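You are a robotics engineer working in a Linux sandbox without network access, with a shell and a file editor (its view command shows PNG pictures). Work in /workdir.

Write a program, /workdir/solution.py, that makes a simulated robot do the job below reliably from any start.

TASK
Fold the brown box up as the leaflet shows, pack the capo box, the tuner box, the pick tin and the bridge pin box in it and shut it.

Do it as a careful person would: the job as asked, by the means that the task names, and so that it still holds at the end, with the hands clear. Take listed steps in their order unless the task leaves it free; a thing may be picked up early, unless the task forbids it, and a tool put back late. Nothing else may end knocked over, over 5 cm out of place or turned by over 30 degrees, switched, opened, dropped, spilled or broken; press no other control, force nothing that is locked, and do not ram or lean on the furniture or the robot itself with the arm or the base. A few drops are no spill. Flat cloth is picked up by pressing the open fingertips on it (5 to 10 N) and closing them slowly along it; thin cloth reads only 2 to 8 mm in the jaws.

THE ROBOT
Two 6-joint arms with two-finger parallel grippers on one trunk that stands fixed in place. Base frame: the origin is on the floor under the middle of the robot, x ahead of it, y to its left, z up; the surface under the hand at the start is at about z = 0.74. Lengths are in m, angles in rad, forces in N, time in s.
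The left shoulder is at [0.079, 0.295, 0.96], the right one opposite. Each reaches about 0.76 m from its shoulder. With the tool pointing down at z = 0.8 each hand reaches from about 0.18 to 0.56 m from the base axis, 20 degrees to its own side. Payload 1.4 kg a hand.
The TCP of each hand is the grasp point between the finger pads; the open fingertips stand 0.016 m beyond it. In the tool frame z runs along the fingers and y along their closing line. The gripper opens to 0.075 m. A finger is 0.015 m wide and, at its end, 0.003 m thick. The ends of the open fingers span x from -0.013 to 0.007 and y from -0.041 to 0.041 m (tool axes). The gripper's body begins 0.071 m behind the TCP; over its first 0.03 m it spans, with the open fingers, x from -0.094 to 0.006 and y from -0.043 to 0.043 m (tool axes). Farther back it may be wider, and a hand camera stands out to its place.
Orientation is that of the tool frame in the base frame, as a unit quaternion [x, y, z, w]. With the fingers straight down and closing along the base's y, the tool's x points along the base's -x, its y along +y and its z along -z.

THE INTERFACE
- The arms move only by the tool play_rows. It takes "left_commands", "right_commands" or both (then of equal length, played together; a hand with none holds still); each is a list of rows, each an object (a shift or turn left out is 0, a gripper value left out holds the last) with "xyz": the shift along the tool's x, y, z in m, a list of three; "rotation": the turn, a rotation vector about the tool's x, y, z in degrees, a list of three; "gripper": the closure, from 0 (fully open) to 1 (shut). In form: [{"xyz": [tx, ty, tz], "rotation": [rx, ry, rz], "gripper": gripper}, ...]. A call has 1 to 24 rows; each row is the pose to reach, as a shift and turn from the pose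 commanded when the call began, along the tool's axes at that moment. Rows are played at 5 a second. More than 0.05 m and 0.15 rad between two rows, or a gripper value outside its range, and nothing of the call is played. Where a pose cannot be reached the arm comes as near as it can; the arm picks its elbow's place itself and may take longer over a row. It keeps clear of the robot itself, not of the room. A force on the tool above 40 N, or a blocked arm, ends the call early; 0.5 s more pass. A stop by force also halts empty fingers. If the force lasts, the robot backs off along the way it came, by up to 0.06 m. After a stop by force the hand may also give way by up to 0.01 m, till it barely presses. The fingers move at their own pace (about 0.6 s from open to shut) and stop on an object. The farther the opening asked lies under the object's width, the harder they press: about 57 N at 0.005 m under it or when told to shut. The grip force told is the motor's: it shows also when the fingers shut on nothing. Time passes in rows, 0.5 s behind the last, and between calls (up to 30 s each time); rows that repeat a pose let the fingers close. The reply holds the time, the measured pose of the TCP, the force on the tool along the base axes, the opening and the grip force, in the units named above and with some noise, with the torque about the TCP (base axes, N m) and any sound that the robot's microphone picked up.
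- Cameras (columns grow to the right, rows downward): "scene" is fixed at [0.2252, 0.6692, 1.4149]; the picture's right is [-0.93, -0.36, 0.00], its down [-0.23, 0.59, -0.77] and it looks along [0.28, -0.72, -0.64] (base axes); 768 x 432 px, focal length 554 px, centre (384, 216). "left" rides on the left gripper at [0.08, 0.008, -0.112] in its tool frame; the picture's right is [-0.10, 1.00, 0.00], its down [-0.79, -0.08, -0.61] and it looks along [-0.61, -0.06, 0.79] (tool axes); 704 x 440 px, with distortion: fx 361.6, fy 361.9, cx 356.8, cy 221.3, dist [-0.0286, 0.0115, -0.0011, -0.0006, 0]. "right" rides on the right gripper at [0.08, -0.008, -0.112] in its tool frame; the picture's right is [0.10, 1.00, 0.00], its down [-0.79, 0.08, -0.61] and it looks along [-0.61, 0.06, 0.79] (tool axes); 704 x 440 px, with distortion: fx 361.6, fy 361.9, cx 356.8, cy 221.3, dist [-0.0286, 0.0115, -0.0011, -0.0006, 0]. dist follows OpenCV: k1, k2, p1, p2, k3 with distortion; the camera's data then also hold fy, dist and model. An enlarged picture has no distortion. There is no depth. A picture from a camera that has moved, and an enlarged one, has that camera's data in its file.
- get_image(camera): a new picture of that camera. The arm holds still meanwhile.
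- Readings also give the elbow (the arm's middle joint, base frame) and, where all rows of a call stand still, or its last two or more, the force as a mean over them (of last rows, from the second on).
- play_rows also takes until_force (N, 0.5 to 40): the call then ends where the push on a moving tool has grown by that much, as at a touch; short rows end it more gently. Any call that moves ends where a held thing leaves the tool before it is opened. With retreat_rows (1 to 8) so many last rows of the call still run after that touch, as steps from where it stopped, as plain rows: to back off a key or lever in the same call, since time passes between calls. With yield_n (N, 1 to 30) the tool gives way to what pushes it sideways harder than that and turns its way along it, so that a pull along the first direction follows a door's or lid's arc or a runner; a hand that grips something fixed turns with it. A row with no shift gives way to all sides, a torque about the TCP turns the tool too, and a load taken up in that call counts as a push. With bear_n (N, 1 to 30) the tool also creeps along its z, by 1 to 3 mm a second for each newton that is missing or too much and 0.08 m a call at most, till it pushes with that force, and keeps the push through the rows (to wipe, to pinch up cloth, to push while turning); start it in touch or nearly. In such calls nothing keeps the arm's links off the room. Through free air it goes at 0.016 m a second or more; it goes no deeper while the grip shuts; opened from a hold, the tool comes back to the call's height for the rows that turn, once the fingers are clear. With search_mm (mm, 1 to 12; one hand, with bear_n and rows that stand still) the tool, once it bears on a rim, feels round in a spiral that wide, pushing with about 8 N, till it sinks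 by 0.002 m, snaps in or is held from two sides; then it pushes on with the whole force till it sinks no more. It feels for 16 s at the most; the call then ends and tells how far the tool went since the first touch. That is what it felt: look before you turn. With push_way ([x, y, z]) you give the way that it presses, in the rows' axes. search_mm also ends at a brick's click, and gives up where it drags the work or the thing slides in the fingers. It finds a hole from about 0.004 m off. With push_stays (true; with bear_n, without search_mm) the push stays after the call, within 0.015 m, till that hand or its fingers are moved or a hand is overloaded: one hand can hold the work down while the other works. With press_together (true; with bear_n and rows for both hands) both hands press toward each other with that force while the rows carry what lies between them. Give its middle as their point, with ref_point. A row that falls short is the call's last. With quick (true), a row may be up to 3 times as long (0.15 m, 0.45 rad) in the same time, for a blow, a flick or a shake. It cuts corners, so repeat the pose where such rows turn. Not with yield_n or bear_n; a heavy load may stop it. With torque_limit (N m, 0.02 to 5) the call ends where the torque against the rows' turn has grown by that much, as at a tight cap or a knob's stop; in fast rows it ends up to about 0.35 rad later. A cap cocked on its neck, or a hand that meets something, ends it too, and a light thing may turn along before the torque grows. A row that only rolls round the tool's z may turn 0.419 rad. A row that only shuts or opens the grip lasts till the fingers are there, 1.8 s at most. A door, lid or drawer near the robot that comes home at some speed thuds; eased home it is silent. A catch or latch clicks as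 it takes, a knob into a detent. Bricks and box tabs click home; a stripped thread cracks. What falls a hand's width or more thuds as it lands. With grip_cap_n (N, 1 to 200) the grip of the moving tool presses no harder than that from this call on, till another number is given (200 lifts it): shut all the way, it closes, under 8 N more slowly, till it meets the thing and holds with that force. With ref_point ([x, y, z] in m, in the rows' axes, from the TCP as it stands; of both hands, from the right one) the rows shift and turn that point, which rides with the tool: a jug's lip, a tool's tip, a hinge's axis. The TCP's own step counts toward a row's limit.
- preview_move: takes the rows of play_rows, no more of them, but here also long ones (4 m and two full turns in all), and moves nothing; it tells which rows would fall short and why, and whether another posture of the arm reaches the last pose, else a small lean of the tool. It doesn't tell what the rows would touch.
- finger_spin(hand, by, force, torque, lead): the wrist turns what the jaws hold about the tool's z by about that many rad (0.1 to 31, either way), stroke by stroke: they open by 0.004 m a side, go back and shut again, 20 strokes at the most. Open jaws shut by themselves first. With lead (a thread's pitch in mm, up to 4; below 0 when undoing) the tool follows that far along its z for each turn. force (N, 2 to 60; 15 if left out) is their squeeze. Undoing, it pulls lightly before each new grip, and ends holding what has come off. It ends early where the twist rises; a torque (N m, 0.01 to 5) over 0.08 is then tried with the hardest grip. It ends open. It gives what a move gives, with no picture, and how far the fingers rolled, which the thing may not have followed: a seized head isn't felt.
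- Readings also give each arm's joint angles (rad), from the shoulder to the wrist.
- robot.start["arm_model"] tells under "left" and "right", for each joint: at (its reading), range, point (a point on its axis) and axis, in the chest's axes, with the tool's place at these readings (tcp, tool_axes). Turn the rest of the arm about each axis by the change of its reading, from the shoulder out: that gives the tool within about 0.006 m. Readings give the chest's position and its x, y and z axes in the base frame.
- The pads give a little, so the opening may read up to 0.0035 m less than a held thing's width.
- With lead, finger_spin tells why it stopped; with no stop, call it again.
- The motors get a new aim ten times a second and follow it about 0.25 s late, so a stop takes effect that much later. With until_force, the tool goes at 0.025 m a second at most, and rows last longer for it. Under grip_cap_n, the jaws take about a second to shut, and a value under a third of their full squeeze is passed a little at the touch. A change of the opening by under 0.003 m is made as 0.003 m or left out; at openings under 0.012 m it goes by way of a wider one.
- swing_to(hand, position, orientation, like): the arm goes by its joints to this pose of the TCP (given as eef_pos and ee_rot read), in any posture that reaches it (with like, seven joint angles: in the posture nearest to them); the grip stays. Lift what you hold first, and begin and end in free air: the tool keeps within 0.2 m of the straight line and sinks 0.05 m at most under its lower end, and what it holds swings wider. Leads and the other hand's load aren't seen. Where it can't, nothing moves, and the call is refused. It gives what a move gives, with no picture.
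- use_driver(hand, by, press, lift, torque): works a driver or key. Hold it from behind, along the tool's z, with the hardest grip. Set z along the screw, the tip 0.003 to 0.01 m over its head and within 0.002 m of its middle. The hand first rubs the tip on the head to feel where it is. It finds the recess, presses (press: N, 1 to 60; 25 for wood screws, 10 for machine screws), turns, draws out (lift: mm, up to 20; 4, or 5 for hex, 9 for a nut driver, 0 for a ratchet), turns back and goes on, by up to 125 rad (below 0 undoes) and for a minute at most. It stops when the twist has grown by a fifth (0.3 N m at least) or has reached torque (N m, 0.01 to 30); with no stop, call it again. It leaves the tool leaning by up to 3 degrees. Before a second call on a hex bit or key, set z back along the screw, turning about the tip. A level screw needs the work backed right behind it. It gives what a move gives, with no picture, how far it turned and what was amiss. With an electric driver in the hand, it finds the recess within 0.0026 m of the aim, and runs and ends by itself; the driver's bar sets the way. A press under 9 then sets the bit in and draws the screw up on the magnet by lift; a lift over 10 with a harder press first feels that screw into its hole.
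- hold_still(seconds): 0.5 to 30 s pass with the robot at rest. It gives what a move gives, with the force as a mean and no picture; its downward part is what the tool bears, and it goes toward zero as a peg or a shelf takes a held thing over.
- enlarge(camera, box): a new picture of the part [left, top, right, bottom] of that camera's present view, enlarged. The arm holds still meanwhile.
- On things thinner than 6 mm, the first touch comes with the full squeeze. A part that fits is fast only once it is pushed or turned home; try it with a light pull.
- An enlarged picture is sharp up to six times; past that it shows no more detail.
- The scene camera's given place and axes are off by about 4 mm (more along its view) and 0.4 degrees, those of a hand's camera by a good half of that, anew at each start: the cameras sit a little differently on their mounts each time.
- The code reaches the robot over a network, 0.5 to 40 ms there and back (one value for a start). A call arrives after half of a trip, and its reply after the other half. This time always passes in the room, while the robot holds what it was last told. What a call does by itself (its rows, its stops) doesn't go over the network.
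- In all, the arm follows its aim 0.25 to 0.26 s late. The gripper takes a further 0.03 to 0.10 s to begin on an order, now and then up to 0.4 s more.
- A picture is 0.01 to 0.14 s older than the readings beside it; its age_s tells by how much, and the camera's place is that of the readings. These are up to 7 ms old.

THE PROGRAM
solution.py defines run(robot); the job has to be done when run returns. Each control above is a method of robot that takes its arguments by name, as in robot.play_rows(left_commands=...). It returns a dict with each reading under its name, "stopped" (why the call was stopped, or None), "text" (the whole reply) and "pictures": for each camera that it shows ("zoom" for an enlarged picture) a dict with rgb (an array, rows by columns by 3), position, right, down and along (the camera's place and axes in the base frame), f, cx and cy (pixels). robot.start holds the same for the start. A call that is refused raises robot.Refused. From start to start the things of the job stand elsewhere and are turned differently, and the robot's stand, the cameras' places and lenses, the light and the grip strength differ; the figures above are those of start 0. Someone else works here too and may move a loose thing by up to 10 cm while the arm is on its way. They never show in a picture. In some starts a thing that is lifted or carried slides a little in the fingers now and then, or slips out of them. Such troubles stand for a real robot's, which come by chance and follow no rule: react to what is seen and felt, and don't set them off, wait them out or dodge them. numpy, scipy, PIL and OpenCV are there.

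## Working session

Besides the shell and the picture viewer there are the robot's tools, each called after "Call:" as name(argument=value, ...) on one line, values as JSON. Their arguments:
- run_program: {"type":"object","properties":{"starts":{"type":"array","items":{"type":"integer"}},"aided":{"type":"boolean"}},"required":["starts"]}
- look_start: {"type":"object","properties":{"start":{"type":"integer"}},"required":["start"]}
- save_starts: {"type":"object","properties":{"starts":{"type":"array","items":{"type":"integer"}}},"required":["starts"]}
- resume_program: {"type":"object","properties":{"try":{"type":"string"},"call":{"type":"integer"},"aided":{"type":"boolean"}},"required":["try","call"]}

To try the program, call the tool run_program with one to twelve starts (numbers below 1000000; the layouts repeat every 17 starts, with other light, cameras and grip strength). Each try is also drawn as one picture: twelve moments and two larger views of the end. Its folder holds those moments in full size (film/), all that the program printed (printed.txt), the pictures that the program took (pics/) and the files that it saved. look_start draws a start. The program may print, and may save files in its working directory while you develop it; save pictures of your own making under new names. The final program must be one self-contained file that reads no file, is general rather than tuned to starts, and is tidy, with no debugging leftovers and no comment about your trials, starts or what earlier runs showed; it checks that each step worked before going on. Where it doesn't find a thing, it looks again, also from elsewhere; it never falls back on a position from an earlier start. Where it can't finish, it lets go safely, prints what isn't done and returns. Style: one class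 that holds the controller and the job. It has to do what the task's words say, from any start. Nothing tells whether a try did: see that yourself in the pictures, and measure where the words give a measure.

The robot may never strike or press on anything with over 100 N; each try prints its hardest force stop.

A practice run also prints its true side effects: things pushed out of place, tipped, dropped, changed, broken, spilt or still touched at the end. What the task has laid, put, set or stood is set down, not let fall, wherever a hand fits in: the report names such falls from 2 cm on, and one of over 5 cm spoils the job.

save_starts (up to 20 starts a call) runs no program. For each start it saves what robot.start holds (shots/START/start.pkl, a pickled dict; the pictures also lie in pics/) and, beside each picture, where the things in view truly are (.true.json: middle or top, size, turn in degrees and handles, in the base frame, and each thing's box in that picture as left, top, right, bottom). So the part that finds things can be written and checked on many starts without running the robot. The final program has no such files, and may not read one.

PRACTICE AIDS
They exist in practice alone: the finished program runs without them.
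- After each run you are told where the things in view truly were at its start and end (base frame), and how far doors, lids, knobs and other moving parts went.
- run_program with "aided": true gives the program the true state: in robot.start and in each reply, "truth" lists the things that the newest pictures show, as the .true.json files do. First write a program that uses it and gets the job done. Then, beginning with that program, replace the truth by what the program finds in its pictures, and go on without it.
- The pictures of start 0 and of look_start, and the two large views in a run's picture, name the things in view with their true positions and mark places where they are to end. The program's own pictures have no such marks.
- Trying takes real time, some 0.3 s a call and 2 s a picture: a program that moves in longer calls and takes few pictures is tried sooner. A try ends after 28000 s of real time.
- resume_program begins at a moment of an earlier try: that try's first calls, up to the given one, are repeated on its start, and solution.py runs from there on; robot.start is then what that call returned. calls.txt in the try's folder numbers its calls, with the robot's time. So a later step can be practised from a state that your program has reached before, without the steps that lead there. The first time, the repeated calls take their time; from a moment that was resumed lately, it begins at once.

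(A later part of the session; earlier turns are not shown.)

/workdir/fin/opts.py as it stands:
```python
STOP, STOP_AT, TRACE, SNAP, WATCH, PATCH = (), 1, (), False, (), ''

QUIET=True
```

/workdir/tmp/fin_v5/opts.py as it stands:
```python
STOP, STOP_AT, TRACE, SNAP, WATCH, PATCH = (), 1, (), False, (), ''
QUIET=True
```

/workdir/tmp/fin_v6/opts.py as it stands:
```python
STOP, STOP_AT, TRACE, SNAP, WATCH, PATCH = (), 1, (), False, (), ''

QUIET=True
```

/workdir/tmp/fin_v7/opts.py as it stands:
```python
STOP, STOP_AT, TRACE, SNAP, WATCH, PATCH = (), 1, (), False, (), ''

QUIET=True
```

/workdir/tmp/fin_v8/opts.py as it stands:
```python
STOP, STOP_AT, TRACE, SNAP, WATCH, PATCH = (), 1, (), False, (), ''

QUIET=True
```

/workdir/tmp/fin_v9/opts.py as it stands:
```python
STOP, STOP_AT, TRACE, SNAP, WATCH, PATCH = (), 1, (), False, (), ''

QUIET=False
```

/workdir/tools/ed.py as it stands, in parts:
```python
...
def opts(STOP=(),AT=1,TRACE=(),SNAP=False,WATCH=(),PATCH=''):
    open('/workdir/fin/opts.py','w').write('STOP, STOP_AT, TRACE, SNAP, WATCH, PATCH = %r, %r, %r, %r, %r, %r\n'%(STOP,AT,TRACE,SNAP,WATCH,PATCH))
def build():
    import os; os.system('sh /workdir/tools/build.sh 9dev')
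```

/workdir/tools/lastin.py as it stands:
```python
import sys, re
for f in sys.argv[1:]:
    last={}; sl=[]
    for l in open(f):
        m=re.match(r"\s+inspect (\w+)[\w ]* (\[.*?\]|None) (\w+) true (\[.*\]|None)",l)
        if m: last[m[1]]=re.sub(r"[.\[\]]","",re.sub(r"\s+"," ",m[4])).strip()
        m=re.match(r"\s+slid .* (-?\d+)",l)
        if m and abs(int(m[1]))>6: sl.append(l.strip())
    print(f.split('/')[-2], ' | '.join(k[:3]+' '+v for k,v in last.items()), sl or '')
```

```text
truly, parts that move: brown box left front ear turns from 90 (shut) to 0 (open) degrees: -0 at the start, -78.3 to 162.8 on the way, 89.6 at the end; brown box left side turns from 90 (shut) to 0 (open) degrees: 0 at the start, 0 to 160.8 on the way, 89.4 at the end; brown box wall top turns from 90 (shut) to 0 (open) degrees: -0 at the start, -1 to 86.2 on the way, 84.3 at the end; brown box front wall turns from 90 (shut) to 0 (open) degrees: -0 at the start, -4.9 to 90.7 on the way, 89.4 at the end; brown box inner wall turns from 90 (shut) to 0 (open) degrees: 0 at the start, -1.4 to 131.5 on the way, 94.7 at the end; brown box right front ear turns from 90 (shut) to 0 (open) degrees: -0 at the start, -77.9 to 162.3 on the way, 89.6 at the end; brown box left back ear turns from 90 (shut) to 0 (open) degrees: 0 at the start, -78.3 to 170.6 on the way, 89.3 at the end; brown box right side turns from 90 (shut) to 0 (open) degrees: 0 at the start, 0 to 160.7 on the way, 89.1 at the end
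The box is folded, packed and shut.
end c451 t=689 box 383 17 z741 yaw 2 tilt 0 Lwing=89 Lside=89 Rwing=92 Rside=89 Lfear=90 Rfear=90 top=84 lid=92 Lbear=89 Rbear=89 back=88
TRIES {} troubles ()

start 125: the program ran to its end; ended at 401 s after 186 calls; force stops 0; side effects: none; picture: runs/157_start125/film.png
truly, at the start (base frame, m): brown box middle [0.39, -0.003, 0.741], turned -98.0 degrees; capo box middle [0.272, 0.23, 0.749], turned 118.0 degrees; brown box inside top [0.391, -0.003, 0.743], turned -98.0 degrees; tuner box middle [0.324, -0.281, 0.749], turned 13.0 degrees; pick tin middle [0.458, 0.201, 0.748], turned 67.0 degrees; bridge pin box middle [0.443, -0.197, 0.748], turned -74.0 degrees; brown box right front ear middle [0.282, -0.098, 0.741], turned to -0.0 degrees (shut 90.0, open 0.0); brown box right side middle [0.375, -0.111, 0.741], turned to 0.0 degrees (shut 90.0, open 0.0); brown box front wall middle [0.299, 0.009, 0.741], turned to -0.0 degrees (shut 90.0, open 0.0); brown box left front ear middle [0.311, 0.118, 0.741], turned to -0.0 degrees (shut 90.0, open 0.0); brown box wall top middle [0.273, 0.013, 0.741], turned to -0.0 degrees (shut 90.0, open 0.0); brown box inner wall middle [0.248, 0.016, 0.741], turned to 0.0 degrees (shut 90.0, open 0.0); brown box right back ear middle [0.466, -0.123, 0.741], turned to 0.0 degrees (shut 90.0, open 0.0); brown box left side middle [0.404, 0.105, 0.741], turned to 0.0 degrees (shut 90.0, open 0.0); power lead middle [0.302, -0.362, 0.743]; brown box back wall middle [0.481, -0.015, 0.741], turned to -0.0 degrees (shut 90.0, open 0.0)
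truly, at the end (base frame, m): brown box middle [0.4, -0.025, 0.741], turned -96.0 degrees; capo box middle [0.272, 0.23, 0.749], turned 118.0 degrees; brown box inside top [0.401, -0.025, 0.743], turned -96.0 degrees; tuner box middle [0.324, -0.281, 0.749], turned 13.0 degrees; pick tin middle [0.458, 0.201, 0.748], turned 67.0 degrees; bridge pin box middle [0.443, -0.197, 0.748], turned -74.0 degrees; brown box right side middle [0.39, -0.114, 0.764], turned to 81.0 degrees (shut 90.0, open 0.0); brown box right front ear middle [0.298, -0.118, 0.761], turned to -30.5 degrees (shut 90.0, open 0.0); brown box left front ear middle [0.318, 0.094, 0.746], turned to 0.2 degrees (shut 90.0, open 0.0); brown box left side middle [0.412, 0.083, 0.746], turned to 12.5 degrees (shut 90.0, open 0.0); brown box right back ear middle [0.474, -0.138, 0.761], turned to -35.3 degrees (shut 90.0, open 0.0); brown box left back ear middle [0.502, 0.073, 0.746], turned to 0.1 degrees (shut 90.0, open 0.0); brown box front wall middle [0.309, -0.014, 0.742], turned to 0.3 degrees (shut 90.0, open 0.0); brown box wall top middle [0.283, -0.011, 0.742], turned to -0.0 degrees (shut 90.0, open 0.0); power plug middle [0.41, -0.341, 0.746], turned -90.0 degrees; brown box inner wall middle [0.257, -0.009, 0.742], turned to -0.0 degrees (shut 90.0, open 0.0)
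truly, parts that move: brown box right front ear turns from 90 (shut) to 0 (open) degrees: -0 at the start, -75.5 to -0 on the way, -30.5 at the end; brown box right side turns from 90 (shut) to 0 (open) degrees: 0 at the start, 0 to 160 on the way, 81 at the end; brown box front wall turns from 90 (shut) to 0 (open) degrees: -0 at the start, -0 to 2.6 on the way, 0.3 at the end; brown box left front ear turns from 90 (shut) to 0 (open) degrees: -0 at the start, -0 to 0.3 on the way, 0.2 at the end; brown box wall top turns from 90 (shut) to 0 (open) degrees: -0 at the start, -0 to -0 on the way, -0 at the end; brown box inner wall turns from 90 (shut) to 0 (open) degrees: 0 at the start, 0 to 0 on the way, -0 at the end; brown box right back ear turns from 90 (shut) to 0 (open) degrees: 0 at the start, -75.5 to 0.1 on the way, -35.3 at the end; brown box left side turns from 90 (shut) to 0 (open) degrees: 0 at the start, 0 to 21 on the way, 12.5 at the end
Gave up: the left side failed again and again. Not done: the left side, placing the box, the left ears, the right ears, creasing the ends, the front wall, the tabs, placing the tray, the lid, the left wing, the right wing, the tuck, squaring the front wall, placing the open box, packing the capo box, packing the tuner box, packing the pick tin, packing the bridge pin box, placing the full box, shutting the lid, pressing the lid home
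end c186 t=401 box 400 -25 z741 yaw -6 tilt 0 Rside=81 Rfear=-30 Lside=12 Rbear=-35
TRIES {'the left side': 8} troubles ()

start 126: the program ran to its end; ended at 690 s after 433 calls; force stops 0; side effects: none; picture: runs/157_start126/film.png
truly, at the start (base frame, m): brown box middle [0.432, 0.007, 0.741], turned -76.0 degrees; capo box middle [0.38, 0.234, 0.749], turned 122.0 degrees; brown box inside top [0.434, 0.007, 0.743], turned -76.0 degrees; tuner box middle [0.301, -0.233, 0.749], turned -83.0 degrees; pick tin middle [0.501, 0.218, 0.748], turned -35.0 degrees; bridge pin box middle [0.485, -0.235, 0.748], turned 132.0 degrees; brown box left front ear middle [0.315, 0.09, 0.741], turned to -0.0 degrees (shut 90.0, open 0.0); brown box left side middle [0.406, 0.113, 0.741], turned to 0.0 degrees (shut 90.0, open 0.0); brown box right front ear middle [0.367, -0.122, 0.741], turned to -0.0 degrees (shut 90.0, open 0.0); brown box front wall middle [0.343, -0.016, 0.741], turned to -0.0 degrees (shut 90.0, open 0.0); brown box wall top middle [0.318, -0.022, 0.741], turned to -0.0 degrees (shut 90.0, open 0.0); brown box inner wall middle [0.294, -0.028, 0.741], turned to 0.0 degrees (shut 90.0, open 0.0); brown box left back ear middle [0.495, 0.134, 0.741], turned to 0.0 degrees (shut 90.0, open 0.0); brown box right side middle [0.459, -0.099, 0.741], turned to 0.0 degrees (shut 90.0, open 0.0); power lead middle [0.302, -0.362, 0.743]; brown box back wall middle [0.521, 0.029, 0.741], turned to -0.0 degrees (shut 90.0, open 0.0)
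truly, at the end (base frame, m): brown box middle [0.394, -0.019, 0.741], turned -91.0 degrees; brown box right lid wing middle [0.398, -0.101, 0.769], turned to 90.5 degrees (shut 90.0, open 0.0); brown box right side middle [0.393, -0.106, 0.764], turned to 89.7 degrees (shut 90.0, open 0.0); brown box left lid wing middle [0.4, 0.063, 0.769], turned to 89.2 degrees (shut 90.0, open 0.0); brown box left side middle [0.395, 0.068, 0.764], turned to 89.2 degrees (shut 90.0, open 0.0); brown box right front ear middle [0.328, -0.076, 0.764], turned to 89.6 degrees (shut 90.0, open 0.0); brown box left front ear middle [0.329, 0.04, 0.764], turned to 89.6 degrees (shut 90.0, open 0.0); brown box wall top middle [0.328, -0.018, 0.787], turned to 84.8 degrees (shut 90.0, open 0.0); brown box lid middle [0.401, -0.019, 0.786], turned to 93.3 degrees (shut 90.0, open 0.0); brown box lid flap middle [0.337, -0.018, 0.767], turned to 86.3 degrees (shut 90.0, open 0.0); brown box inner wall middle [0.332, -0.018, 0.765], turned to 94.3 degrees (shut 90.0, open 0.0); brown box front wall middle [0.325, -0.018, 0.764], turned to 89.4 degrees (shut 90.0, open 0.0); brown box back wall middle [0.465, -0.02, 0.764], turned to 87.2 degrees (shut 90.0, open 0.0); power plug middle [0.41, -0.341, 0.746], turned -90.0 degrees; power lead middle [0.302, -0.362, 0.743]; power plug middle [0.41, -0.383, 0.746], turned -90.0 degrees
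truly, parts that move: brown box left front ear turns from 90 (shut) to 0 (open) degrees: -0 at the start, -77.1 to 159.2 on the way, 89.6 at the end; brown box left side turns from 90 (shut) to 0 (open) degrees: 0 at the start, 0 to 160.4 on the way, 89.2 at the end; brown box right front ear turns from 90 (shut) to 0 (open) degrees: -0 at the start, -78.9 to 163.8 on the way, 89.6 at the end; brown box front wall turns from 90 (shut) to 0 (open) degrees: -0 at the start, -4.8 to 90.7 on the way, 89.4 at the end; brown box wall top turns from 90 (shut) to 0 (open) degrees: -0 at the start, -0.8 to 86.5 on the way, 84.8 at the end; brown box inner wall turns from 90 (shut) to 0 (open) degrees: 0 at the start, -1.4 to 132.7 on the way, 94.3 at the end; brown box left back ear turns from 90 (shut) to 0 (open) degrees: 0 at the start, -77.1 to 169.5 on the way, 89.3 at the end; brown box right side turns from 90 (shut) to 0 (open) degrees: 0 at the start, 0 to 161 on the way, 89.7 at the end
The box is folded, packed and shut.
end c433 t=690 box 394 -19 z741 yaw -1 tilt 0 Rwing=90 Rside=90 Lwing=89 Lside=89 Rfear=90 Lfear=90 top=85 lid=93 Rbear=89 Lbear=89 back=88
TRIES {} troubles ()

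start 127: the program ran to its end; ended at 736 s after 469 calls; force stops 0; side effects: none; picture: runs/157_start127/film.png
truly, at the start (base frame, m): brown box middle [0.301, 0.048, 0.741], turned -100.0 degrees; capo box middle [0.296, 0.251, 0.749], turned 150.0 degrees; brown box inside top [0.302, 0.048, 0.743], turned -100.0 degrees; tuner box middle [0.324, -0.208, 0.749], turned -77.0 degrees; pick tin middle [0.354, 0.35, 0.748], turned 167.0 degrees; bridge pin box middle [0.409, -0.165, 0.748], turned 94.0 degrees; brown box left side middle [0.32, 0.156, 0.741], turned to 0.0 degrees (shut 90.0, open 0.0); brown box left back ear middle [0.41, 0.139, 0.741], turned to 0.0 degrees (shut 90.0, open 0.0); brown box left front ear middle [0.227, 0.173, 0.741], turned to -0.0 degrees (shut 90.0, open 0.0); brown box right side middle [0.281, -0.059, 0.741], turned to 0.0 degrees (shut 90.0, open 0.0); brown box right front ear middle [0.189, -0.042, 0.741], turned to -0.0 degrees (shut 90.0, open 0.0); brown box right back ear middle [0.371, -0.075, 0.741], turned to 0.0 degrees (shut 90.0, open 0.0); brown box left lid wing middle [0.497, 0.113, 0.741], turned to 0.0 degrees (shut 90.0, open 0.0); brown box back wall middle [0.391, 0.032, 0.741], turned to -0.0 degrees (shut 90.0, open 0.0); brown box front wall middle [0.21, 0.065, 0.741], turned to -0.0 degrees (shut 90.0, open 0.0); brown box wall top middle [0.185, 0.069, 0.741], turned to -0.0 degrees (shut 90.0, open 0.0)
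truly, at the end (base frame, m): brown box middle [0.38, 0.03, 0.741], turned -91.0 degrees; brown box left lid wing middle [0.386, 0.112, 0.771], turned to 88.4 degrees (shut 90.0, open 0.0); brown box left side middle [0.382, 0.116, 0.764], turned to 89.6 degrees (shut 90.0, open 0.0); brown box right lid wing middle [0.382, -0.053, 0.771], turned to 88.0 degrees (shut 90.0, open 0.0); brown box right side middle [0.378, -0.057, 0.764], turned to 89.0 degrees (shut 90.0, open 0.0); brown box left front ear middle [0.315, 0.089, 0.764], turned to 89.6 degrees (shut 90.0, open 0.0); brown box right front ear middle [0.313, -0.027, 0.765], turned to 89.6 degrees (shut 90.0, open 0.0); brown box wall top middle [0.314, 0.031, 0.787], turned to 82.8 degrees (shut 90.0, open 0.0); brown box lid middle [0.387, 0.03, 0.788], turned to 91.5 degrees (shut 90.0, open 0.0); brown box lid flap middle [0.322, 0.031, 0.771], turned to 87.7 degrees (shut 90.0, open 0.0); brown box inner wall middle [0.318, 0.031, 0.765], turned to 96.2 degrees (shut 90.0, open 0.0); brown box front wall middle [0.311, 0.031, 0.764], turned to 89.4 degrees (shut 90.0, open 0.0); brown box back wall middle [0.45, 0.028, 0.764], turned to 87.0 degrees (shut 90.0, open 0.0); power plug middle [0.36, -0.291, 0.746], turned -90.0 degrees; power plug middle [0.36, -0.333, 0.746], turned -90.0 degrees; power lead middle [0.253, -0.312, 0.743]
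truly, parts that move: brown box left side turns from 90 (shut) to 0 (open) degrees: 0 at the start, 0 to 158.8 on the way, 89.6 at the end; brown box left back ear turns from 90 (shut) to 0 (open) degrees: 0 at the start, -70.2 to 164.3 on the way, 89.3 at the end; brown box left front ear turns from 90 (shut) to 0 (open) degrees: -0 at the start, -70.3 to 161.5 on the way, 89.6 at the end; brown box right side turns from 90 (shut) to 0 (open) degrees: 0 at the start, 0 to 160.1 on the way, 89 at the end; brown box right front ear turns from 90 (shut) to 0 (open) degrees: -0 at the start, -76.1 to 162 on the way, 89.6 at the end; brown box right back ear turns from 90 (shut) to 0 (open) degrees: 0 at the start, -72.2 to 169.4 on the way, 89.3 at the end; brown box left lid wing turns from 90 (shut) to 0 (open) degrees: 0 at the start, 0 to 160.8 on the way, 88.4 at the end; brown box back wall turns from 90 (shut) to 0 (open) degrees: -0 at the start, -1 to 90.6 on the way, 87 at the end
Trouble with creasing the ends: the inner wall is not in the right hand
The box is folded, packed and shut.
end c469 t=736 box 380 30 z741 yaw -1 tilt 0 Lwing=88 Lside=90 Rwing=88 Rside=89 Lfear=90 Rfear=90 top=83 lid=92 Lbear=89 tuck=88 back=88
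TRIES {'drawing the blank out': 2, 'creasing the ends': 2} troubles ('creasing the ends',)

start 128: the program ran to its end; ended at 679 s after 427 calls; force stops 0; side effects: none; picture: runs/157_start128/film.png
truly, at the start (base frame, m): brown box middle [0.429, -0.022, 0.741], turned -71.0 degrees; capo box middle [0.341, 0.178, 0.749], turned 91.0 degrees; brown box inside top [0.43, -0.021, 0.743], turned -71.0 degrees; tuner box middle [0.573, -0.188, 0.749], turned -138.0 degrees; pick tin middle [0.458, 0.199, 0.748], turned 88.0 degrees; bridge pin box middle [0.299, -0.219, 0.748], turned -154.0 degrees; brown box right front ear middle [0.375, -0.155, 0.741], turned to -0.0 degrees (shut 90.0, open 0.0); brown box inner wall middle [0.293, -0.068, 0.741], turned to 0.0 degrees (shut 90.0, open 0.0); brown box left front ear middle [0.304, 0.051, 0.741], turned to -0.0 degrees (shut 90.0, open 0.0); brown box wall top middle [0.318, -0.06, 0.741], turned to -0.0 degrees (shut 90.0, open 0.0); brown box front wall middle [0.342, -0.052, 0.741], turned to -0.0 degrees (shut 90.0, open 0.0); brown box left side middle [0.394, 0.081, 0.741], turned to 0.0 degrees (shut 90.0, open 0.0); brown box right side middle [0.464, -0.125, 0.741], turned to 0.0 degrees (shut 90.0, open 0.0); power lead middle [0.353, -0.362, 0.743]; brown box left back ear middle [0.48, 0.111, 0.741], turned to 0.0 degrees (shut 90.0, open 0.0); power plug middle [0.46, -0.341, 0.746], turned -90.0 degrees
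truly, at the end (base frame, m): brown box middle [0.391, -0.009, 0.741], turned -88.0 degrees; brown box right lid wing middle [0.398, -0.092, 0.77], turned to 89.0 degrees (shut 90.0, open 0.0); brown box right side middle [0.393, -0.096, 0.764], turned to 89.2 degrees (shut 90.0, open 0.0); brown box left lid wing middle [0.393, 0.073, 0.77], turned to 89.4 degrees (shut 90.0, open 0.0); brown box left side middle [0.388, 0.077, 0.764], turned to 89.1 degrees (shut 90.0, open 0.0); brown box right front ear middle [0.327, -0.07, 0.764], turned to 89.6 degrees (shut 90.0, open 0.0); brown box left front ear middle [0.323, 0.047, 0.764], turned to 89.6 degrees (shut 90.0, open 0.0); brown box wall top middle [0.325, -0.011, 0.787], turned to 83.3 degrees (shut 90.0, open 0.0); brown box lid middle [0.398, -0.009, 0.787], turned to 92.7 degrees (shut 90.0, open 0.0); brown box lid flap middle [0.333, -0.011, 0.769], turned to 86.8 degrees (shut 90.0, open 0.0); brown box inner wall middle [0.329, -0.011, 0.765], turned to 95.7 degrees (shut 90.0, open 0.0); brown box front wall middle [0.321, -0.012, 0.764], turned to 89.4 degrees (shut 90.0, open 0.0); brown box back wall middle [0.461, -0.007, 0.764], turned to 87.2 degrees (shut 90.0, open 0.0); power lead middle [0.353, -0.362, 0.743]; power plug middle [0.46, -0.341, 0.746], turned -90.0 degrees; patch lead middle [0.353, -0.45, 0.743]
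truly, parts that move: brown box right front ear turns from 90 (shut) to 0 (open) degrees: -0 at the start, -75.3 to 159.6 on the way, 89.6 at the end; brown box inner wall turns from 90 (shut) to 0 (open) degrees: 0 at the start, -1.4 to 131.3 on the way, 95.7 at the end; brown box left front ear turns from 90 (shut) to 0 (open) degrees: -0 at the start, -76.8 to 161.5 on the way, 89.6 at the end; brown box wall top turns from 90 (shut) to 0 (open) degrees: -0 at the start, -1.2 to 84.9 on the way, 83.3 at the end; brown box front wall turns from 90 (shut) to 0 (open) degrees: -0 at the start, -5.1 to 90.7 on the way, 89.4 at the end; brown box left side turns from 90 (shut) to 0 (open) degrees: 0 at the start, 0 to 160.3 on the way, 89.1 at the end; brown box right side turns from 90 (shut) to 0 (open) degrees: 0 at the start, 0 to 160 on the way, 89.2 at the end; brown box left back ear turns from 90 (shut) to 0 (open) degrees: 0 at the start, -76.8 to 169.2 on the way, 89.4 at the end
The box is folded, packed and shut.
end c427 t=679 box 391 -9 z741 yaw 2 tilt 0 Rwing=89 Rside=89 Lwing=89 Lside=89 Rfear=90 Lfear=90 top=83 lid=93 Rbear=89 Lbear=89 back=88
TRIES {} troubles ()

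start 129: the program ran to its end; ended at 754 s after 487 calls; force stops 0; side effects: none; picture: runs/157_start129/film.png
truly, at the start (base frame, m): brown box middle [0.343, -0.073, 0.741], turned -74.0 degrees; capo box middle [0.481, 0.219, 0.749], turned 140.0 degrees; brown box inside top [0.344, -0.073, 0.743], turned -74.0 degrees; tuner box middle [0.532, -0.276, 0.749], turned -126.0 degrees; pick tin middle [0.328, 0.165, 0.748], turned 83.0 degrees; bridge pin box middle [0.356, -0.279, 0.748], turned 49.0 degrees; brown box right side middle [0.373, -0.178, 0.741], turned to 0.0 degrees (shut 90.0, open 0.0); brown box left side middle [0.313, 0.032, 0.741], turned to 0.0 degrees (shut 90.0, open 0.0); brown box left back ear middle [0.401, 0.056, 0.741], turned to 0.0 degrees (shut 90.0, open 0.0); brown box right front ear middle [0.282, -0.204, 0.741], turned to -0.0 degrees (shut 90.0, open 0.0); power plug middle [0.36, -0.391, 0.746], turned -90.0 degrees; brown box right back ear middle [0.46, -0.153, 0.741], turned to 0.0 degrees (shut 90.0, open 0.0); brown box left front ear middle [0.222, 0.006, 0.741], turned to -0.0 degrees (shut 90.0, open 0.0); power plug middle [0.36, -0.433, 0.746], turned -90.0 degrees; brown box left lid wing middle [0.49, 0.071, 0.741], turned to 0.0 degrees (shut 90.0, open 0.0); power lead middle [0.252, -0.412, 0.743]
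truly, at the end (base frame, m): brown box middle [0.391, -0.036, 0.741], turned -91.0 degrees; brown box right lid wing middle [0.394, -0.119, 0.77], turned to 89.3 degrees (shut 90.0, open 0.0); brown box right side middle [0.389, -0.123, 0.764], turned to 89.3 degrees (shut 90.0, open 0.0); brown box left lid wing middle [0.397, 0.046, 0.77], turned to 87.5 degrees (shut 90.0, open 0.0); brown box left side middle [0.393, 0.05, 0.764], turned to 89.1 degrees (shut 90.0, open 0.0); brown box right front ear middle [0.324, -0.093, 0.764], turned to 89.6 degrees (shut 90.0, open 0.0); brown box left front ear middle [0.326, 0.023, 0.764], turned to 89.6 degrees (shut 90.0, open 0.0); brown box wall top middle [0.325, -0.035, 0.787], turned to 83.3 degrees (shut 90.0, open 0.0); brown box lid middle [0.398, -0.037, 0.787], turned to 92.7 degrees (shut 90.0, open 0.0); brown box lid flap middle [0.333, -0.035, 0.769], turned to 86.7 degrees (shut 90.0, open 0.0); brown box inner wall middle [0.329, -0.035, 0.765], turned to 95.7 degrees (shut 90.0, open 0.0); brown box front wall middle [0.322, -0.035, 0.764], turned to 89.4 degrees (shut 90.0, open 0.0); brown box back wall middle [0.461, -0.038, 0.764], turned to 87.2 degrees (shut 90.0, open 0.0); power plug middle [0.36, -0.391, 0.746], turned -90.0 degrees; fret brush middle [0.442, 0.317, 0.76], turned -6.0 degrees; graphite bottle middle [0.512, 0.297, 0.769], turned -90.0 degrees
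truly, parts that move: brown box right side turns from 90 (shut) to 0 (open) degrees: 0 at the start, 0 to 159.1 on the way, 89.3 at the end; brown box left side turns from 90 (shut) to 0 (open) degrees: 0 at the start, 0 to 159.4 on the way, 89.1 at the end; brown box left back ear turns from 90 (shut) to 0 (open) degrees: 0 at the start, -72.6 to 170.1 on the way, 89.4 at the end; brown box right front ear turns from 90 (shut) to 0 (open) degrees: -0 at the start, -71.5 to 160.8 on the way, 89.6 at the end; brown box right back ear turns from 90 (shut) to 0 (open) degrees: 0 at the start, -71.5 to 166.4 on the way, 89.3 at the end; brown box left front ear turns from 90 (shut) to 0 (open) degrees: -0 at the start, -73.7 to 160.4 on the way, 89.6 at the end; brown box left lid wing turns from 90 (shut) to 0 (open) degrees: 0 at the start, -0.1 to 161.1 on the way, 87.5 at the end; brown box front wall turns from 90 (shut) to 0 (open) degrees: -0 at the start, -6.2 to 90.7 on the way, 89.4 at the end
Trouble with the front wall: a pose was out of reach
The box is folded, packed and shut.
end c487 t=754 box 391 -36 z741 yaw -1 tilt 0 Rwing=89 Rside=89 Lwing=88 Lside=89 Rfear=90 Lfear=90 top=83 lid=93 tuck=87 inner=96 front=89 back=88
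TRIES {'drawing the blank out': 2, 'the front wall': 2} troubles ('the front wall',)

start 130: the program ran to its end; ended at 695 s after 424 calls; force stops 0; side effects: none; picture: runs/157_start130/film.png
truly, at the start (base frame, m): brown box middle [0.366, -0.051, 0.741], turned -80.0 degrees; capo box middle [0.281, 0.149, 0.749], turned 98.0 degrees; brown box inside top [0.368, -0.051, 0.743], turned -80.0 degrees; tuner box middle [0.563, -0.176, 0.749], turned 177.0 degrees; pick tin middle [0.574, 0.168, 0.748], turned 11.0 degrees; bridge pin box middle [0.342, -0.324, 0.748], turned 126.0 degrees; brown box left side middle [0.347, 0.056, 0.741], turned to 0.0 degrees (shut 90.0, open 0.0); brown box left front ear middle [0.254, 0.04, 0.741], turned to -0.0 degrees (shut 90.0, open 0.0); brown box left back ear middle [0.437, 0.072, 0.741], turned to 0.0 degrees (shut 90.0, open 0.0); brown box right front ear middle [0.292, -0.175, 0.741], turned to -0.0 degrees (shut 90.0, open 0.0); brown box front wall middle [0.275, -0.067, 0.741], turned to -0.0 degrees (shut 90.0, open 0.0); brown box wall top middle [0.25, -0.072, 0.741], turned to -0.0 degrees (shut 90.0, open 0.0); brown box right side middle [0.385, -0.159, 0.741], turned to 0.0 degrees (shut 90.0, open 0.0); brown box back wall middle [0.456, -0.036, 0.741], turned to -0.0 degrees (shut 90.0, open 0.0); brown box inner wall middle [0.225, -0.076, 0.741], turned to 0.0 degrees (shut 90.0, open 0.0); brown box left lid wing middle [0.527, 0.077, 0.741], turned to 0.0 degrees (shut 90.0, open 0.0)
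truly, at the end (base frame, m): brown box middle [0.382, -0.027, 0.741], turned -91.0 degrees; brown box right lid wing middle [0.384, -0.11, 0.77], turned to 89.1 degrees (shut 90.0, open 0.0); brown box right side middle [0.38, -0.114, 0.764], turned to 89.1 degrees (shut 90.0, open 0.0); brown box left lid wing middle [0.388, 0.054, 0.77], turned to 90.1 degrees (shut 90.0, open 0.0); brown box left side middle [0.384, 0.059, 0.764], turned to 89.1 degrees (shut 90.0, open 0.0); brown box right front ear middle [0.315, -0.084, 0.764], turned to 89.6 degrees (shut 90.0, open 0.0); brown box left front ear middle [0.318, 0.033, 0.764], turned to 89.6 degrees (shut 90.0, open 0.0); brown box wall top middle [0.316, -0.026, 0.787], turned to 84.1 degrees (shut 90.0, open 0.0); brown box lid middle [0.389, -0.028, 0.787], turned to 92.5 degrees (shut 90.0, open 0.0); brown box lid flap middle [0.324, -0.026, 0.769], turned to 86.9 degrees (shut 90.0, open 0.0); brown box inner wall middle [0.32, -0.026, 0.765], turned to 94.9 degrees (shut 90.0, open 0.0); brown box front wall middle [0.313, -0.026, 0.764], turned to 89.4 degrees (shut 90.0, open 0.0); brown box back wall middle [0.452, -0.029, 0.764], turned to 87.1 degrees (shut 90.0, open 0.0); fret brush middle [0.442, 0.317, 0.76], turned -6.0 degrees; power plug middle [0.36, -0.391, 0.746], turned -90.0 degrees; graphite bottle middle [0.512, 0.297, 0.769], turned -90.0 degrees
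truly, parts that move: brown box left side turns from 90 (shut) to 0 (open) degrees: 0 at the start, 0 to 160.5 on the way, 89.1 at the end; brown box left front ear turns from 90 (shut) to 0 (open) degrees: -0 at the start, -77.3 to 163.6 on the way, 89.6 at the end; brown box left back ear turns from 90 (shut) to 0 (open) degrees: 0 at the start, -77.3 to 167.7 on the way, 89.4 at the end; brown box right front ear turns from 90 (shut) to 0 (open) degrees: -0 at the start, -76.6 to 158.3 on the way, 89.6 at the end; brown box front wall turns from 90 (shut) to 0 (open) degrees: -0 at the start, -3.8 to 90.7 on the way, 89.4 at the end; brown box wall top turns from 90 (shut) to 0 (open) degrees: -0 at the start, -1.3 to 85.8 on the way, 84.1 at the end; brown box right side turns from 90 (shut) to 0 (open) degrees: 0 at the start, 0 to 160.3 on the way, 89.1 at the end; brown box back wall turns from 90 (shut) to 0 (open) degrees: -0 at the start, -0.1 to 90.6 on the way, 87.1 at the end
The box is folded, packed and shut.
end c424 t=694 box 382 -27 z741 yaw -1 tilt 0 Rwing=89 Rside=89 Lwing=90 Lside=89 Rfear=90 Lfear=90 top=84 lid=92 Rbear=89 Lbear=89 back=88
TRIES {} troubles ()
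```

```bash
cd /workdir; cat runs/157_start125/log.txt | cut -c1-220; python3 tools/lastin.py runs/157_*/log.txt; grep -h "arch:" runs/157_*/log.txt | cut -c1-150; grep -B3 -A6 "Trouble" runs/157_start129/log.txt runs/157_start127/log.txt | cut -c1-250
```

```text
== the calibration 
calibrated t=77 cpu 8.8 box [387.9  -7.9  -8.9]
   left [ 1.1 -1.8  0.4 -1.2 -0.1 -0.7] [-0.   2.1  0.9] [ 0.2  -0.04  0.16] [ 1.9 -0.9 -5.3]
   right [-1.5 -1.2  0.5  2.8 -0.4  1. ] [-0.3  1.5  1.9] [0.17 0.29 0.06] [ 5.5  1.1 -4.7]
  look[46] t=80 box 387 -7 -9 off -3 -4 -1  485/489
== the right side -1
  look[69] t=134 box 387 -5 -9 off -4 -4 -2 Lside=10 Rside=94(92) Rfear=-39 Rbear=-40 559/563
== the left side +1
  look[85] t=164 box 387 -6 -9 off -4 -5 -2 Lside=11 Rside=94(92) Rfear=-39 Rbear=-39 549/557
== the left side +1
  look[99] t=198 box 388 -14 -8 off -4 -5 -1 Lside=11 Rside=83 Rfear=-34 Rbear=-37 545/557
== the left side +1
  look[113] t=232 box 389 -14 -8 off -4 -4 -1 Lside=11 Rside=83 Rfear=-34 Rbear=-38 553/564
== the left side +1
  look[127] t=266 box 391 -14 -9 off -3 -5 -2 Lside=11 Rside=83 Rfear=-34 Rbear=-37 561/567
== the left side +1
  look[141] t=300 box 392 -15 -9 off -3 -5 -1 Lside=11 Rside=83 Rfear=-34 Rbear=-38 560/564
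== the left side +1
  look[155] t=334 box 392 -13 -9 off -4 -4 -2 Lside=11 Rside=83 Rfear=-33 Rbear=-38 562/569
== the left side +1
  look[169] t=367 box 394 -21 -8 off -3 -5 -1 Lside=12 Rside=82 Rfear=-30 Rbear=-34 532/552
== the left side +1
  look[183] t=401 box 396 -29 -8 off -4 -4 -2 Lside=12 Rside=82 Rfear=-31 Rbear=-34 532/547
Gave up: the left side failed again and again. Not done: the left side, placing the box, the left ears, the right ears, creasing the ends, the front wall, the tabs, placing the tray, the lid, the left wing, the right win
end c186 t=401 box 400 -25 z741 yaw -6 tilt 0 Rside=81 Rfear=-30 Lside=12 Rbear=-35
TRIES {'the left side': 8} troubles ()
157_start120 cap -28 33 12 89 0 | tun 22 -38 12 92 0 | pic 21 40 11 89 0 | bri -28 -41 11 90 0 
157_start121 cap -28 34 12 90 0 | tun 19 -39 12 89 0 | pic 21 41 11 89 0 | bri -29 -44 11 90 0 
157_start122 cap -28 33 12 90 0 | tun 22 -37 12 90 0 | pic 23 39 11 90 0 | bri -27 -45 11 90 0 
157_start123 cap -29 33 12 89 0 | tun 21 -36 12 89 0 | pic 19 40 11 89 0 | bri -29 -42 11 90 0 
157_start124 cap -29 35 12 90 0 | tun 22 -37 12 91 0 | pic 21 43 11 90 0 | bri -27 -47 11 90 0 
157_start125  
157_start126 cap -29 35 12 90 0 | tun 21 -40 12 90 0 | pic 20 41 11 90 0 | bri -28 -40 11 90 0 
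157_start127 cap -27 34 12 91 0 | tun 24 -41 12 91 0 | pic 25 42 11 90 0 | bri -26 -47 11 90 0 
157_start128 cap -27 33 12 91 0 | tun 27 -34 12 90 0 | pic 20 43 11 91 0 | bri -27 -48 11 90 0 
157_start129 cap -31 34 12 91 0 | tun 25 -37 12 90 0 | pic 18 44 11 90 0 | bri -26 -45 11 89 0 
157_start130 cap -27 32 12 90 0 | tun 22 -31 12 90 0 | pic 21 33 11 90 0 | bri -26 -44 11 90 0 
157_start136 cap -28 30 12 90 0 | tun 22 -40 12 90 0 | pic 20 42 11 90 0 | bri -28 -43 11 90 0 
   arch: inner wall in the jaws [-50.  -1.  44.] c129 t=256 box 336 23 z881 yaw -4 tilt 31 Lside=68 Lbear=86 Rfear=82 Lfear=84 Rbear=86
   arch: inner wall in the jaws [-41.  -2.  38.] c126 t=253 box 334 0 z881 yaw 3 tilt 32 Lside=68 Lbear=86 Rfear=83 Lfear=81 Rbear=86
   arch: inner wall in the jaws [-47.   2.  35.] c130 t=259 box 331 38 z884 yaw 3 tilt 32 Lside=67 Lbear=86 Rfear=84 Lfear=83 Rside=91
   arch: inner wall in the jaws [-50.   2.  41.] c137 t=268 box 346 49 z884 yaw -5 tilt 31 Lside=66 Lbear=86 Rfear=81 Lfear=83 Rbear=86
   arch: inner wall in the jaws [-47.  -1.  39.] c131 t=250 box 334 -3 z883 yaw 1 tilt 31 Rside=66 Rbear=86 Lfear=83 Rfear=83 Lbear=87
   arch: inner wall in the jaws [-46.  -3.  39.] c128 t=255 box 332 1 z880 yaw 5 tilt 32 Lside=68 Lbear=86 Rfear=84 Lfear=82 back=2 Rbear=86
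   arch: inner wall in the jaws [-43. -25.  54.] c143 t=279 box 351 49 z863 yaw -7 tilt 26 Lside=60 Lbear=84 Lfear=83 Rfear=83 Rbear=86
   arch: inner wall in the jaws [-40.  -4.  34.] c162 t=310 box 339 44 z883 yaw -8 tilt 31 Lside=64 Lbear=84 Rfear=83 Lfear=82 Rside=92
   arch: inner wall in the jaws [-42.  -2.  39.] c131 t=257 box 336 -24 z883 yaw 5 tilt 31 Rside=66 Rbear=86 Lfear=83 Rfear=82 Lbear=87
   arch: inner wall in the jaws [-47.   4.  40.] c148 t=280 box 356 -46 z885 yaw 3 tilt 31 Rside=66 Rbear=85 Lfear=82 Rfear=83 Lbear=86
   arch: inner wall in the jaws [-52.   2.  35.] c127 t=253 box 342 -38 z884 yaw 3 tilt 31 Rside=67 Rbear=84 Lfear=84 Rfear=81 Lside=92
   arch: inner wall in the jaws [-47.   7.  38.] c127 t=253 box 336 35 z884 yaw 4 tilt 32 Lside=68 Lbear=85 Rfear=84 Lfear=82 Rbear=85
runs/157_start129/log.txt-  look[156] t=307 box 403 -38 3 off -6 4 1 front=23 top=10(1) inner=57(61) back=12 Lside=92(86) Rside=94(89) 504/618
runs/157_start129/log.txt-== the front wall +1
runs/157_start129/log.txt-   >> call 165 t=315.6 left hand out of reach, approached as far as the arm can: row 4 (row 4: the arm would meet the robot's body; short by 0.003 m and 0.0 rad)
runs/157_start129/log.txt:Trouble with the front wall: a pose was out of reach
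runs/157_start129/log.txt-  look[172] t=330 box 406 -39 3 off -5 3 0 front=23 top=14(1) inner=53(61) 522/632
runs/157_start129/log.txt-== the front wall +1
runs/157_start129/log.txt-   >> call 202 t=370.3 heard: click, click
runs/157_start129/log.txt-  look[204] t=378 box 407 -37 3 off -5 4 0 front=90 top=71(80) inner=97(100) 626/721
runs/157_start129/log.txt-== placing the tray -1
runs/157_start129/log.txt-  look[213] t=390 box 382 -32 1 off -4 2 0  682/746
--
runs/157_start127/log.txt-  look[133] t=268 box 376 43 -5 off -2 7 1 Lside=95(89) Rside=97(92) Lfear=84 Rfear=85(83) Lbear=84 Rbear=85 594/600
runs/157_start127/log.txt-== creasing the ends +1
runs/157_start127/log.txt-   arch: inner wall in the jaws [-43. -25.  54.] c143 t=279 box 351 49 z863 yaw -7 tilt 26 Lside=60 Lbear=84 Lfear=83 Rfear=83 Rbear=86
runs/157_start127/log.txt:Trouble with creasing the ends: the inner wall is not in the right hand
runs/157_start127/log.txt-  look[152] t=300 box 378 44 -5 off -2 6 1 top=5(1) Lside=95(89) Rside=97(92) 547/571
runs/157_start127/log.txt-== creasing the ends +1
runs/157_start127/log.txt-   arch: inner wall in the jaws [-40.  -4.  34.] c162 t=310 box 339 44 z883 yaw -8 tilt 31 Lside=64 Lbear=84 Rfear=83 Lfear=82 Rside=92
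runs/157_start127/log.txt-  look[170] t=337 box 403 42 -5 off -2 7 1 front=25(28) top=11(1) inner=57(60) back=11 Lside=95(89) Rside=93(87) 500/661
runs/157_start127/log.txt-== the front wall -1
runs/157_start127/log.txt-   >> call 197 t=373.3 stopped: stopped in row 12 (right hand): the held thing left the tool; the commanded pose is now the measured one
```

```bash
cd /workdir; cat tools/ed.py | tail -30; cat > /tmp/o.py <<'E'
import sys; sys.path.insert(0,'/workdir/tools')
from ed import *
opts(STOP={"the left side":3,"placing":1,"the left ears":1,"the right ears":1},TRACE=("the left side",),SNAP=True,WATCH=("side",))
open('/workdir/fin/opts.py','a').write("\nQUIET=False\n")
build()
E
python3 /tmp/o.py; cat fin/opts.py
```

```text
import re
class Ed:
    def __init__(s,p): s.p='/workdir/fin/'+p; s.t=open(s.p).read()
    def sub(s,a,b,n=1):
        assert s.t.count(a)>=1,a
        assert n!=1 or s.t.count(a)==1,('many',a)
        s.t=s.t.replace(a,b); s.save()
    def method(s,name,new):
        m=re.search(r'    def %s\(self.*?(?=\n    def |\n    # ---|\n\n\ndef )'%name,s.t,re.S); assert m,name
        s.t=s.t[:m.start()]+new.rstrip('\n')+('\n' if new else '')+s.t[m.end()+(0 if new else 1):]; s.save()
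    def func(s,name,new):
        m=re.search(r'\ndef %s\(.*?(?=\n\n\n|\Z)'%name,s.t,re.S); assert m,name
        s.t=s.t[:m.start()]+('\n'+new.strip('\n') if new else '')+s.t[m.end()+(0 if new else 2):]
        s.t=s.t.rstrip('\n')+'\n'; s.save()
    def before(s,name,new):
        s.sub('    def %s(self'%name,new.rstrip('\n')+'\n\n    def %s(self'%name)
    def save(s): open(s.p,'w').write(s.t)
G,P,C,D=Ed('1geo.py'),Ed('2poses.py'),Ed('3class.py'),Ed('9dev.py')
def opts(STOP=(),AT=1,TRACE=(),SNAP=False,WATCH=(),PATCH=''):
    open('/workdir/fin/opts.py','w').write('STOP, STOP_AT, TRACE, SNAP, WATCH, PATCH = %r, %r, %r, %r, %r, %r\n'%(STOP,AT,TRACE,SNAP,WATCH,PATCH))
def build():
    import os; os.system('sh /workdir/tools/build.sh 9dev')
STOP, STOP_AT, TRACE, SNAP, WATCH, PATCH = {'the left side': 3, 'placing': 1, 'the left ears': 1, 'the right ears': 1}, 1, ('the left side',), True, ('side',), ''

QUIET=False
```

Call:
resume_program(try="157_start125", call=69, aided=true)

```text
start 125: the program ran to its end; ended at 168 s after 29 calls; force stops 0; side effects: none; picture: runs/158_start125/film.png
truly, at the start (base frame, m): brown box middle [0.39, -0.003, 0.741], turned -98.0 degrees; capo box middle [0.272, 0.23, 0.749], turned 118.0 degrees; brown box inside top [0.391, -0.003, 0.743], turned -98.0 degrees; tuner box middle [0.324, -0.281, 0.749], turned 13.0 degrees; pick tin middle [0.458, 0.201, 0.748], turned 67.0 degrees; bridge pin box middle [0.443, -0.197, 0.748], turned -74.0 degrees; brown box right front ear middle [0.282, -0.098, 0.741], turned to -0.0 degrees (shut 90.0, open 0.0); brown box right side middle [0.375, -0.111, 0.741], turned to 0.0 degrees (shut 90.0, open 0.0); brown box front wall middle [0.299, 0.009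, 0.741], turned to -0.0 degrees (shut 90.0, open 0.0); brown box left front ear middle [0.311, 0.118, 0.741], turned to -0.0 degrees (shut 90.0, open 0.0); brown box wall top middle [0.273, 0.013, 0.741], turned to -0.0 degrees (shut 90.0, open 0.0); brown box inner wall middle [0.248, 0.016, 0.741], turned to 0.0 degrees (shut 90.0, open 0.0); brown box right back ear middle [0.466, -0.123, 0.741], turned to 0.0 degrees (shut 90.0, open 0.0); brown box left side middle [0.404, 0.105, 0.741], turned to 0.0 degrees (shut 90.0, open 0.0); power lead middle [0.302, -0.362, 0.743]; brown box back wall middle [0.481, -0.015, 0.741], turned to -0.0 degrees (shut 90.0, open 0.0)
truly, at the end (base frame, m): brown box middle [0.391, -0.001, 0.741], turned -97.0 degrees; capo box middle [0.272, 0.23, 0.749], turned 118.0 degrees; brown box inside top [0.392, -0.002, 0.743], turned -97.0 degrees; tuner box middle [0.324, -0.281, 0.749], turned 13.0 degrees; pick tin middle [0.458, 0.201, 0.748], turned 67.0 degrees; bridge pin box middle [0.443, -0.197, 0.748], turned -74.0 degrees; brown box left front ear middle [0.318, 0.115, 0.764], turned to -41.9 degrees (shut 90.0, open 0.0); brown box right side middle [0.38, -0.086, 0.764], turned to 91.6 degrees (shut 90.0, open 0.0); brown box right front ear middle [0.29, -0.093, 0.765], turned to -39.3 degrees (shut 90.0, open 0.0); brown box left side middle [0.402, 0.085, 0.764], turned to 89.8 degrees (shut 90.0, open 0.0); brown box right back ear middle [0.462, -0.113, 0.764], turned to -39.3 degrees (shut 90.0, open 0.0); brown box left back ear middle [0.488, 0.091, 0.764], turned to -42.0 degrees (shut 90.0, open 0.0); brown box front wall middle [0.3, 0.011, 0.742], turned to 0.2 degrees (shut 90.0, open 0.0); brown box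 wall top middle [0.274, 0.014, 0.742], turned to -0.0 degrees (shut 90.0, open 0.0); brown box inner wall middle [0.249, 0.017, 0.742], turned to -0.0 degrees (shut 90.0, open 0.0); power plug middle [0.41, -0.341, 0.746], turned -90.0 degrees
truly, parts that move: brown box right front ear turns from 90 (shut) to 0 (open) degrees: -0 at the start, -75.5 to -0 on the way, -39.3 at the end; brown box right side turns from 90 (shut) to 0 (open) degrees: 0 at the start, 0 to 160 on the way, 91.6 at the end; brown box front wall turns from 90 (shut) to 0 (open) degrees: -0 at the start, -0 to 2.6 on the way, 0.2 at the end; brown box left front ear turns from 90 (shut) to 0 (open) degrees: -0 at the start, -78.3 to 0.3 on the way, -41.9 at the end; brown box wall top turns from 90 (shut) to 0 (open) degrees: -0 at the start, -0 to -0 on the way, -0 at the end; brown box inner wall turns from 90 (shut) to 0 (open) degrees: 0 at the start, 0 to 0 on the way, -0 at the end; brown box right back ear turns from 90 (shut) to 0 (open) degrees: 0 at the start, -75.5 to 0.1 on the way, -39.3 at the end; brown box left side turns from 90 (shut) to 0 (open) degrees: 0 at the start, 0 to 160.8 on the way, 89.8 at the end
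state 157_start125/state_69_130.60.pkl
  look[69] t=134 box 388 -5 -9 off -3 -4 -2 Lside=11 Rside=94(92) Rfear=-39 Rbear=-39 562/568
== the left side +1
  travel:793 c73 t=138 box 391 -1 z741 yaw -7 tilt 0 Rside=92 Lside=11
         l tip [ -6. 142.  89.] err [-3.  0. -1.] gap 23.7 | r tip [ 1. 24. 83.] err [1. 2. 3.] gap 0.0
  turn_side:1042 c74 t=142 box 391 -1 z741 yaw -7 tilt 0 Lside=11 Rside=92
         l tip [ -1. 131.  18.] err [1. 3. 2.] gap 23.7 | r tip [-8. 29. -2.] err [-8.  7. -6.] gap 0.0
  turn_side:1043 c76 t=143 box 391 -1 z741 yaw -7 tilt 0 Lside=11 Rside=92
         l tip [ -2. 129.  17.] err [1. 0. 2.] gap 23.7 | r tip [-8. 29. -2.] err [-8.  7. -6.] gap 0.0
  turn_side:1045 c83 t=148 box 391 -1 z741 yaw -7 tilt 0 Lside=15 Rside=92
         l tip [ -4. 116.  14.] err [-2.  4. -3.] gap 23.9 | r tip [-8. 29. -2.] err [-8.  7. -6.] gap 0.0
  turn_side:1047 c86 t=154 box 391 -1 z741 yaw -7 tilt 0 Lside=160 Rside=92
         l tip [-4. 42. 16.] err [-3. -6. -4.] gap 18.9 | r tip [-8. 29. -2.] err [-8.  7. -6.] gap 0.0
  turn_side:1050 c88 t=156 box 391 -1 z741 yaw -7 tilt 0 Lside=161 Rside=92
         l tip [-5. 43. 15.] err [-4. -6. -5.] gap 18.9 | r tip [-8. 29. -2.] err [-8.  7. -6.] gap 0.0
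  turn_side:1050 c90 t=157 box 391 -1 z741 yaw -7 tilt 0 Lside=161 Rside=92
         l tip [-5. 42. 15.] err [-4. -6. -5.] gap 18.9 | r tip [-8. 29. -2.] err [-8.  7. -6.] gap 0.0
  turn_side:1051 c92 t=162 box 391 -1 z741 yaw -7 tilt 0 Rside=92 Lside=90
         l tip [ 2. 98. 67.] err [ 3. -2. -0.] gap 14.3 | r tip [-8. 29. -2.] err [-8.  7. -6.] gap 0.0
  turn_side:1052 c94 t=165 box 391 -1 z741 yaw -7 tilt 0 Rside=92 Lside=90
         l tip [ -3. 100.  93.] err [-2. -1. -4.] gap 14.3 | r tip [ 3. 37. 77.] err [ 3. -3.  2.] gap 0.0
  look[95] t=168 box 387 -6 -9 off -4 -5 -2 Lside=93(90) Rside=94(92) Lfear=-41 Rfear=-39 Lbear=-43 Rbear=-40 622/625
stop before placing the box
end c98 t=168 box 391 -1 z741 yaw -7 tilt 0 Rside=92 Lside=90
TRIES {} troubles ()
```

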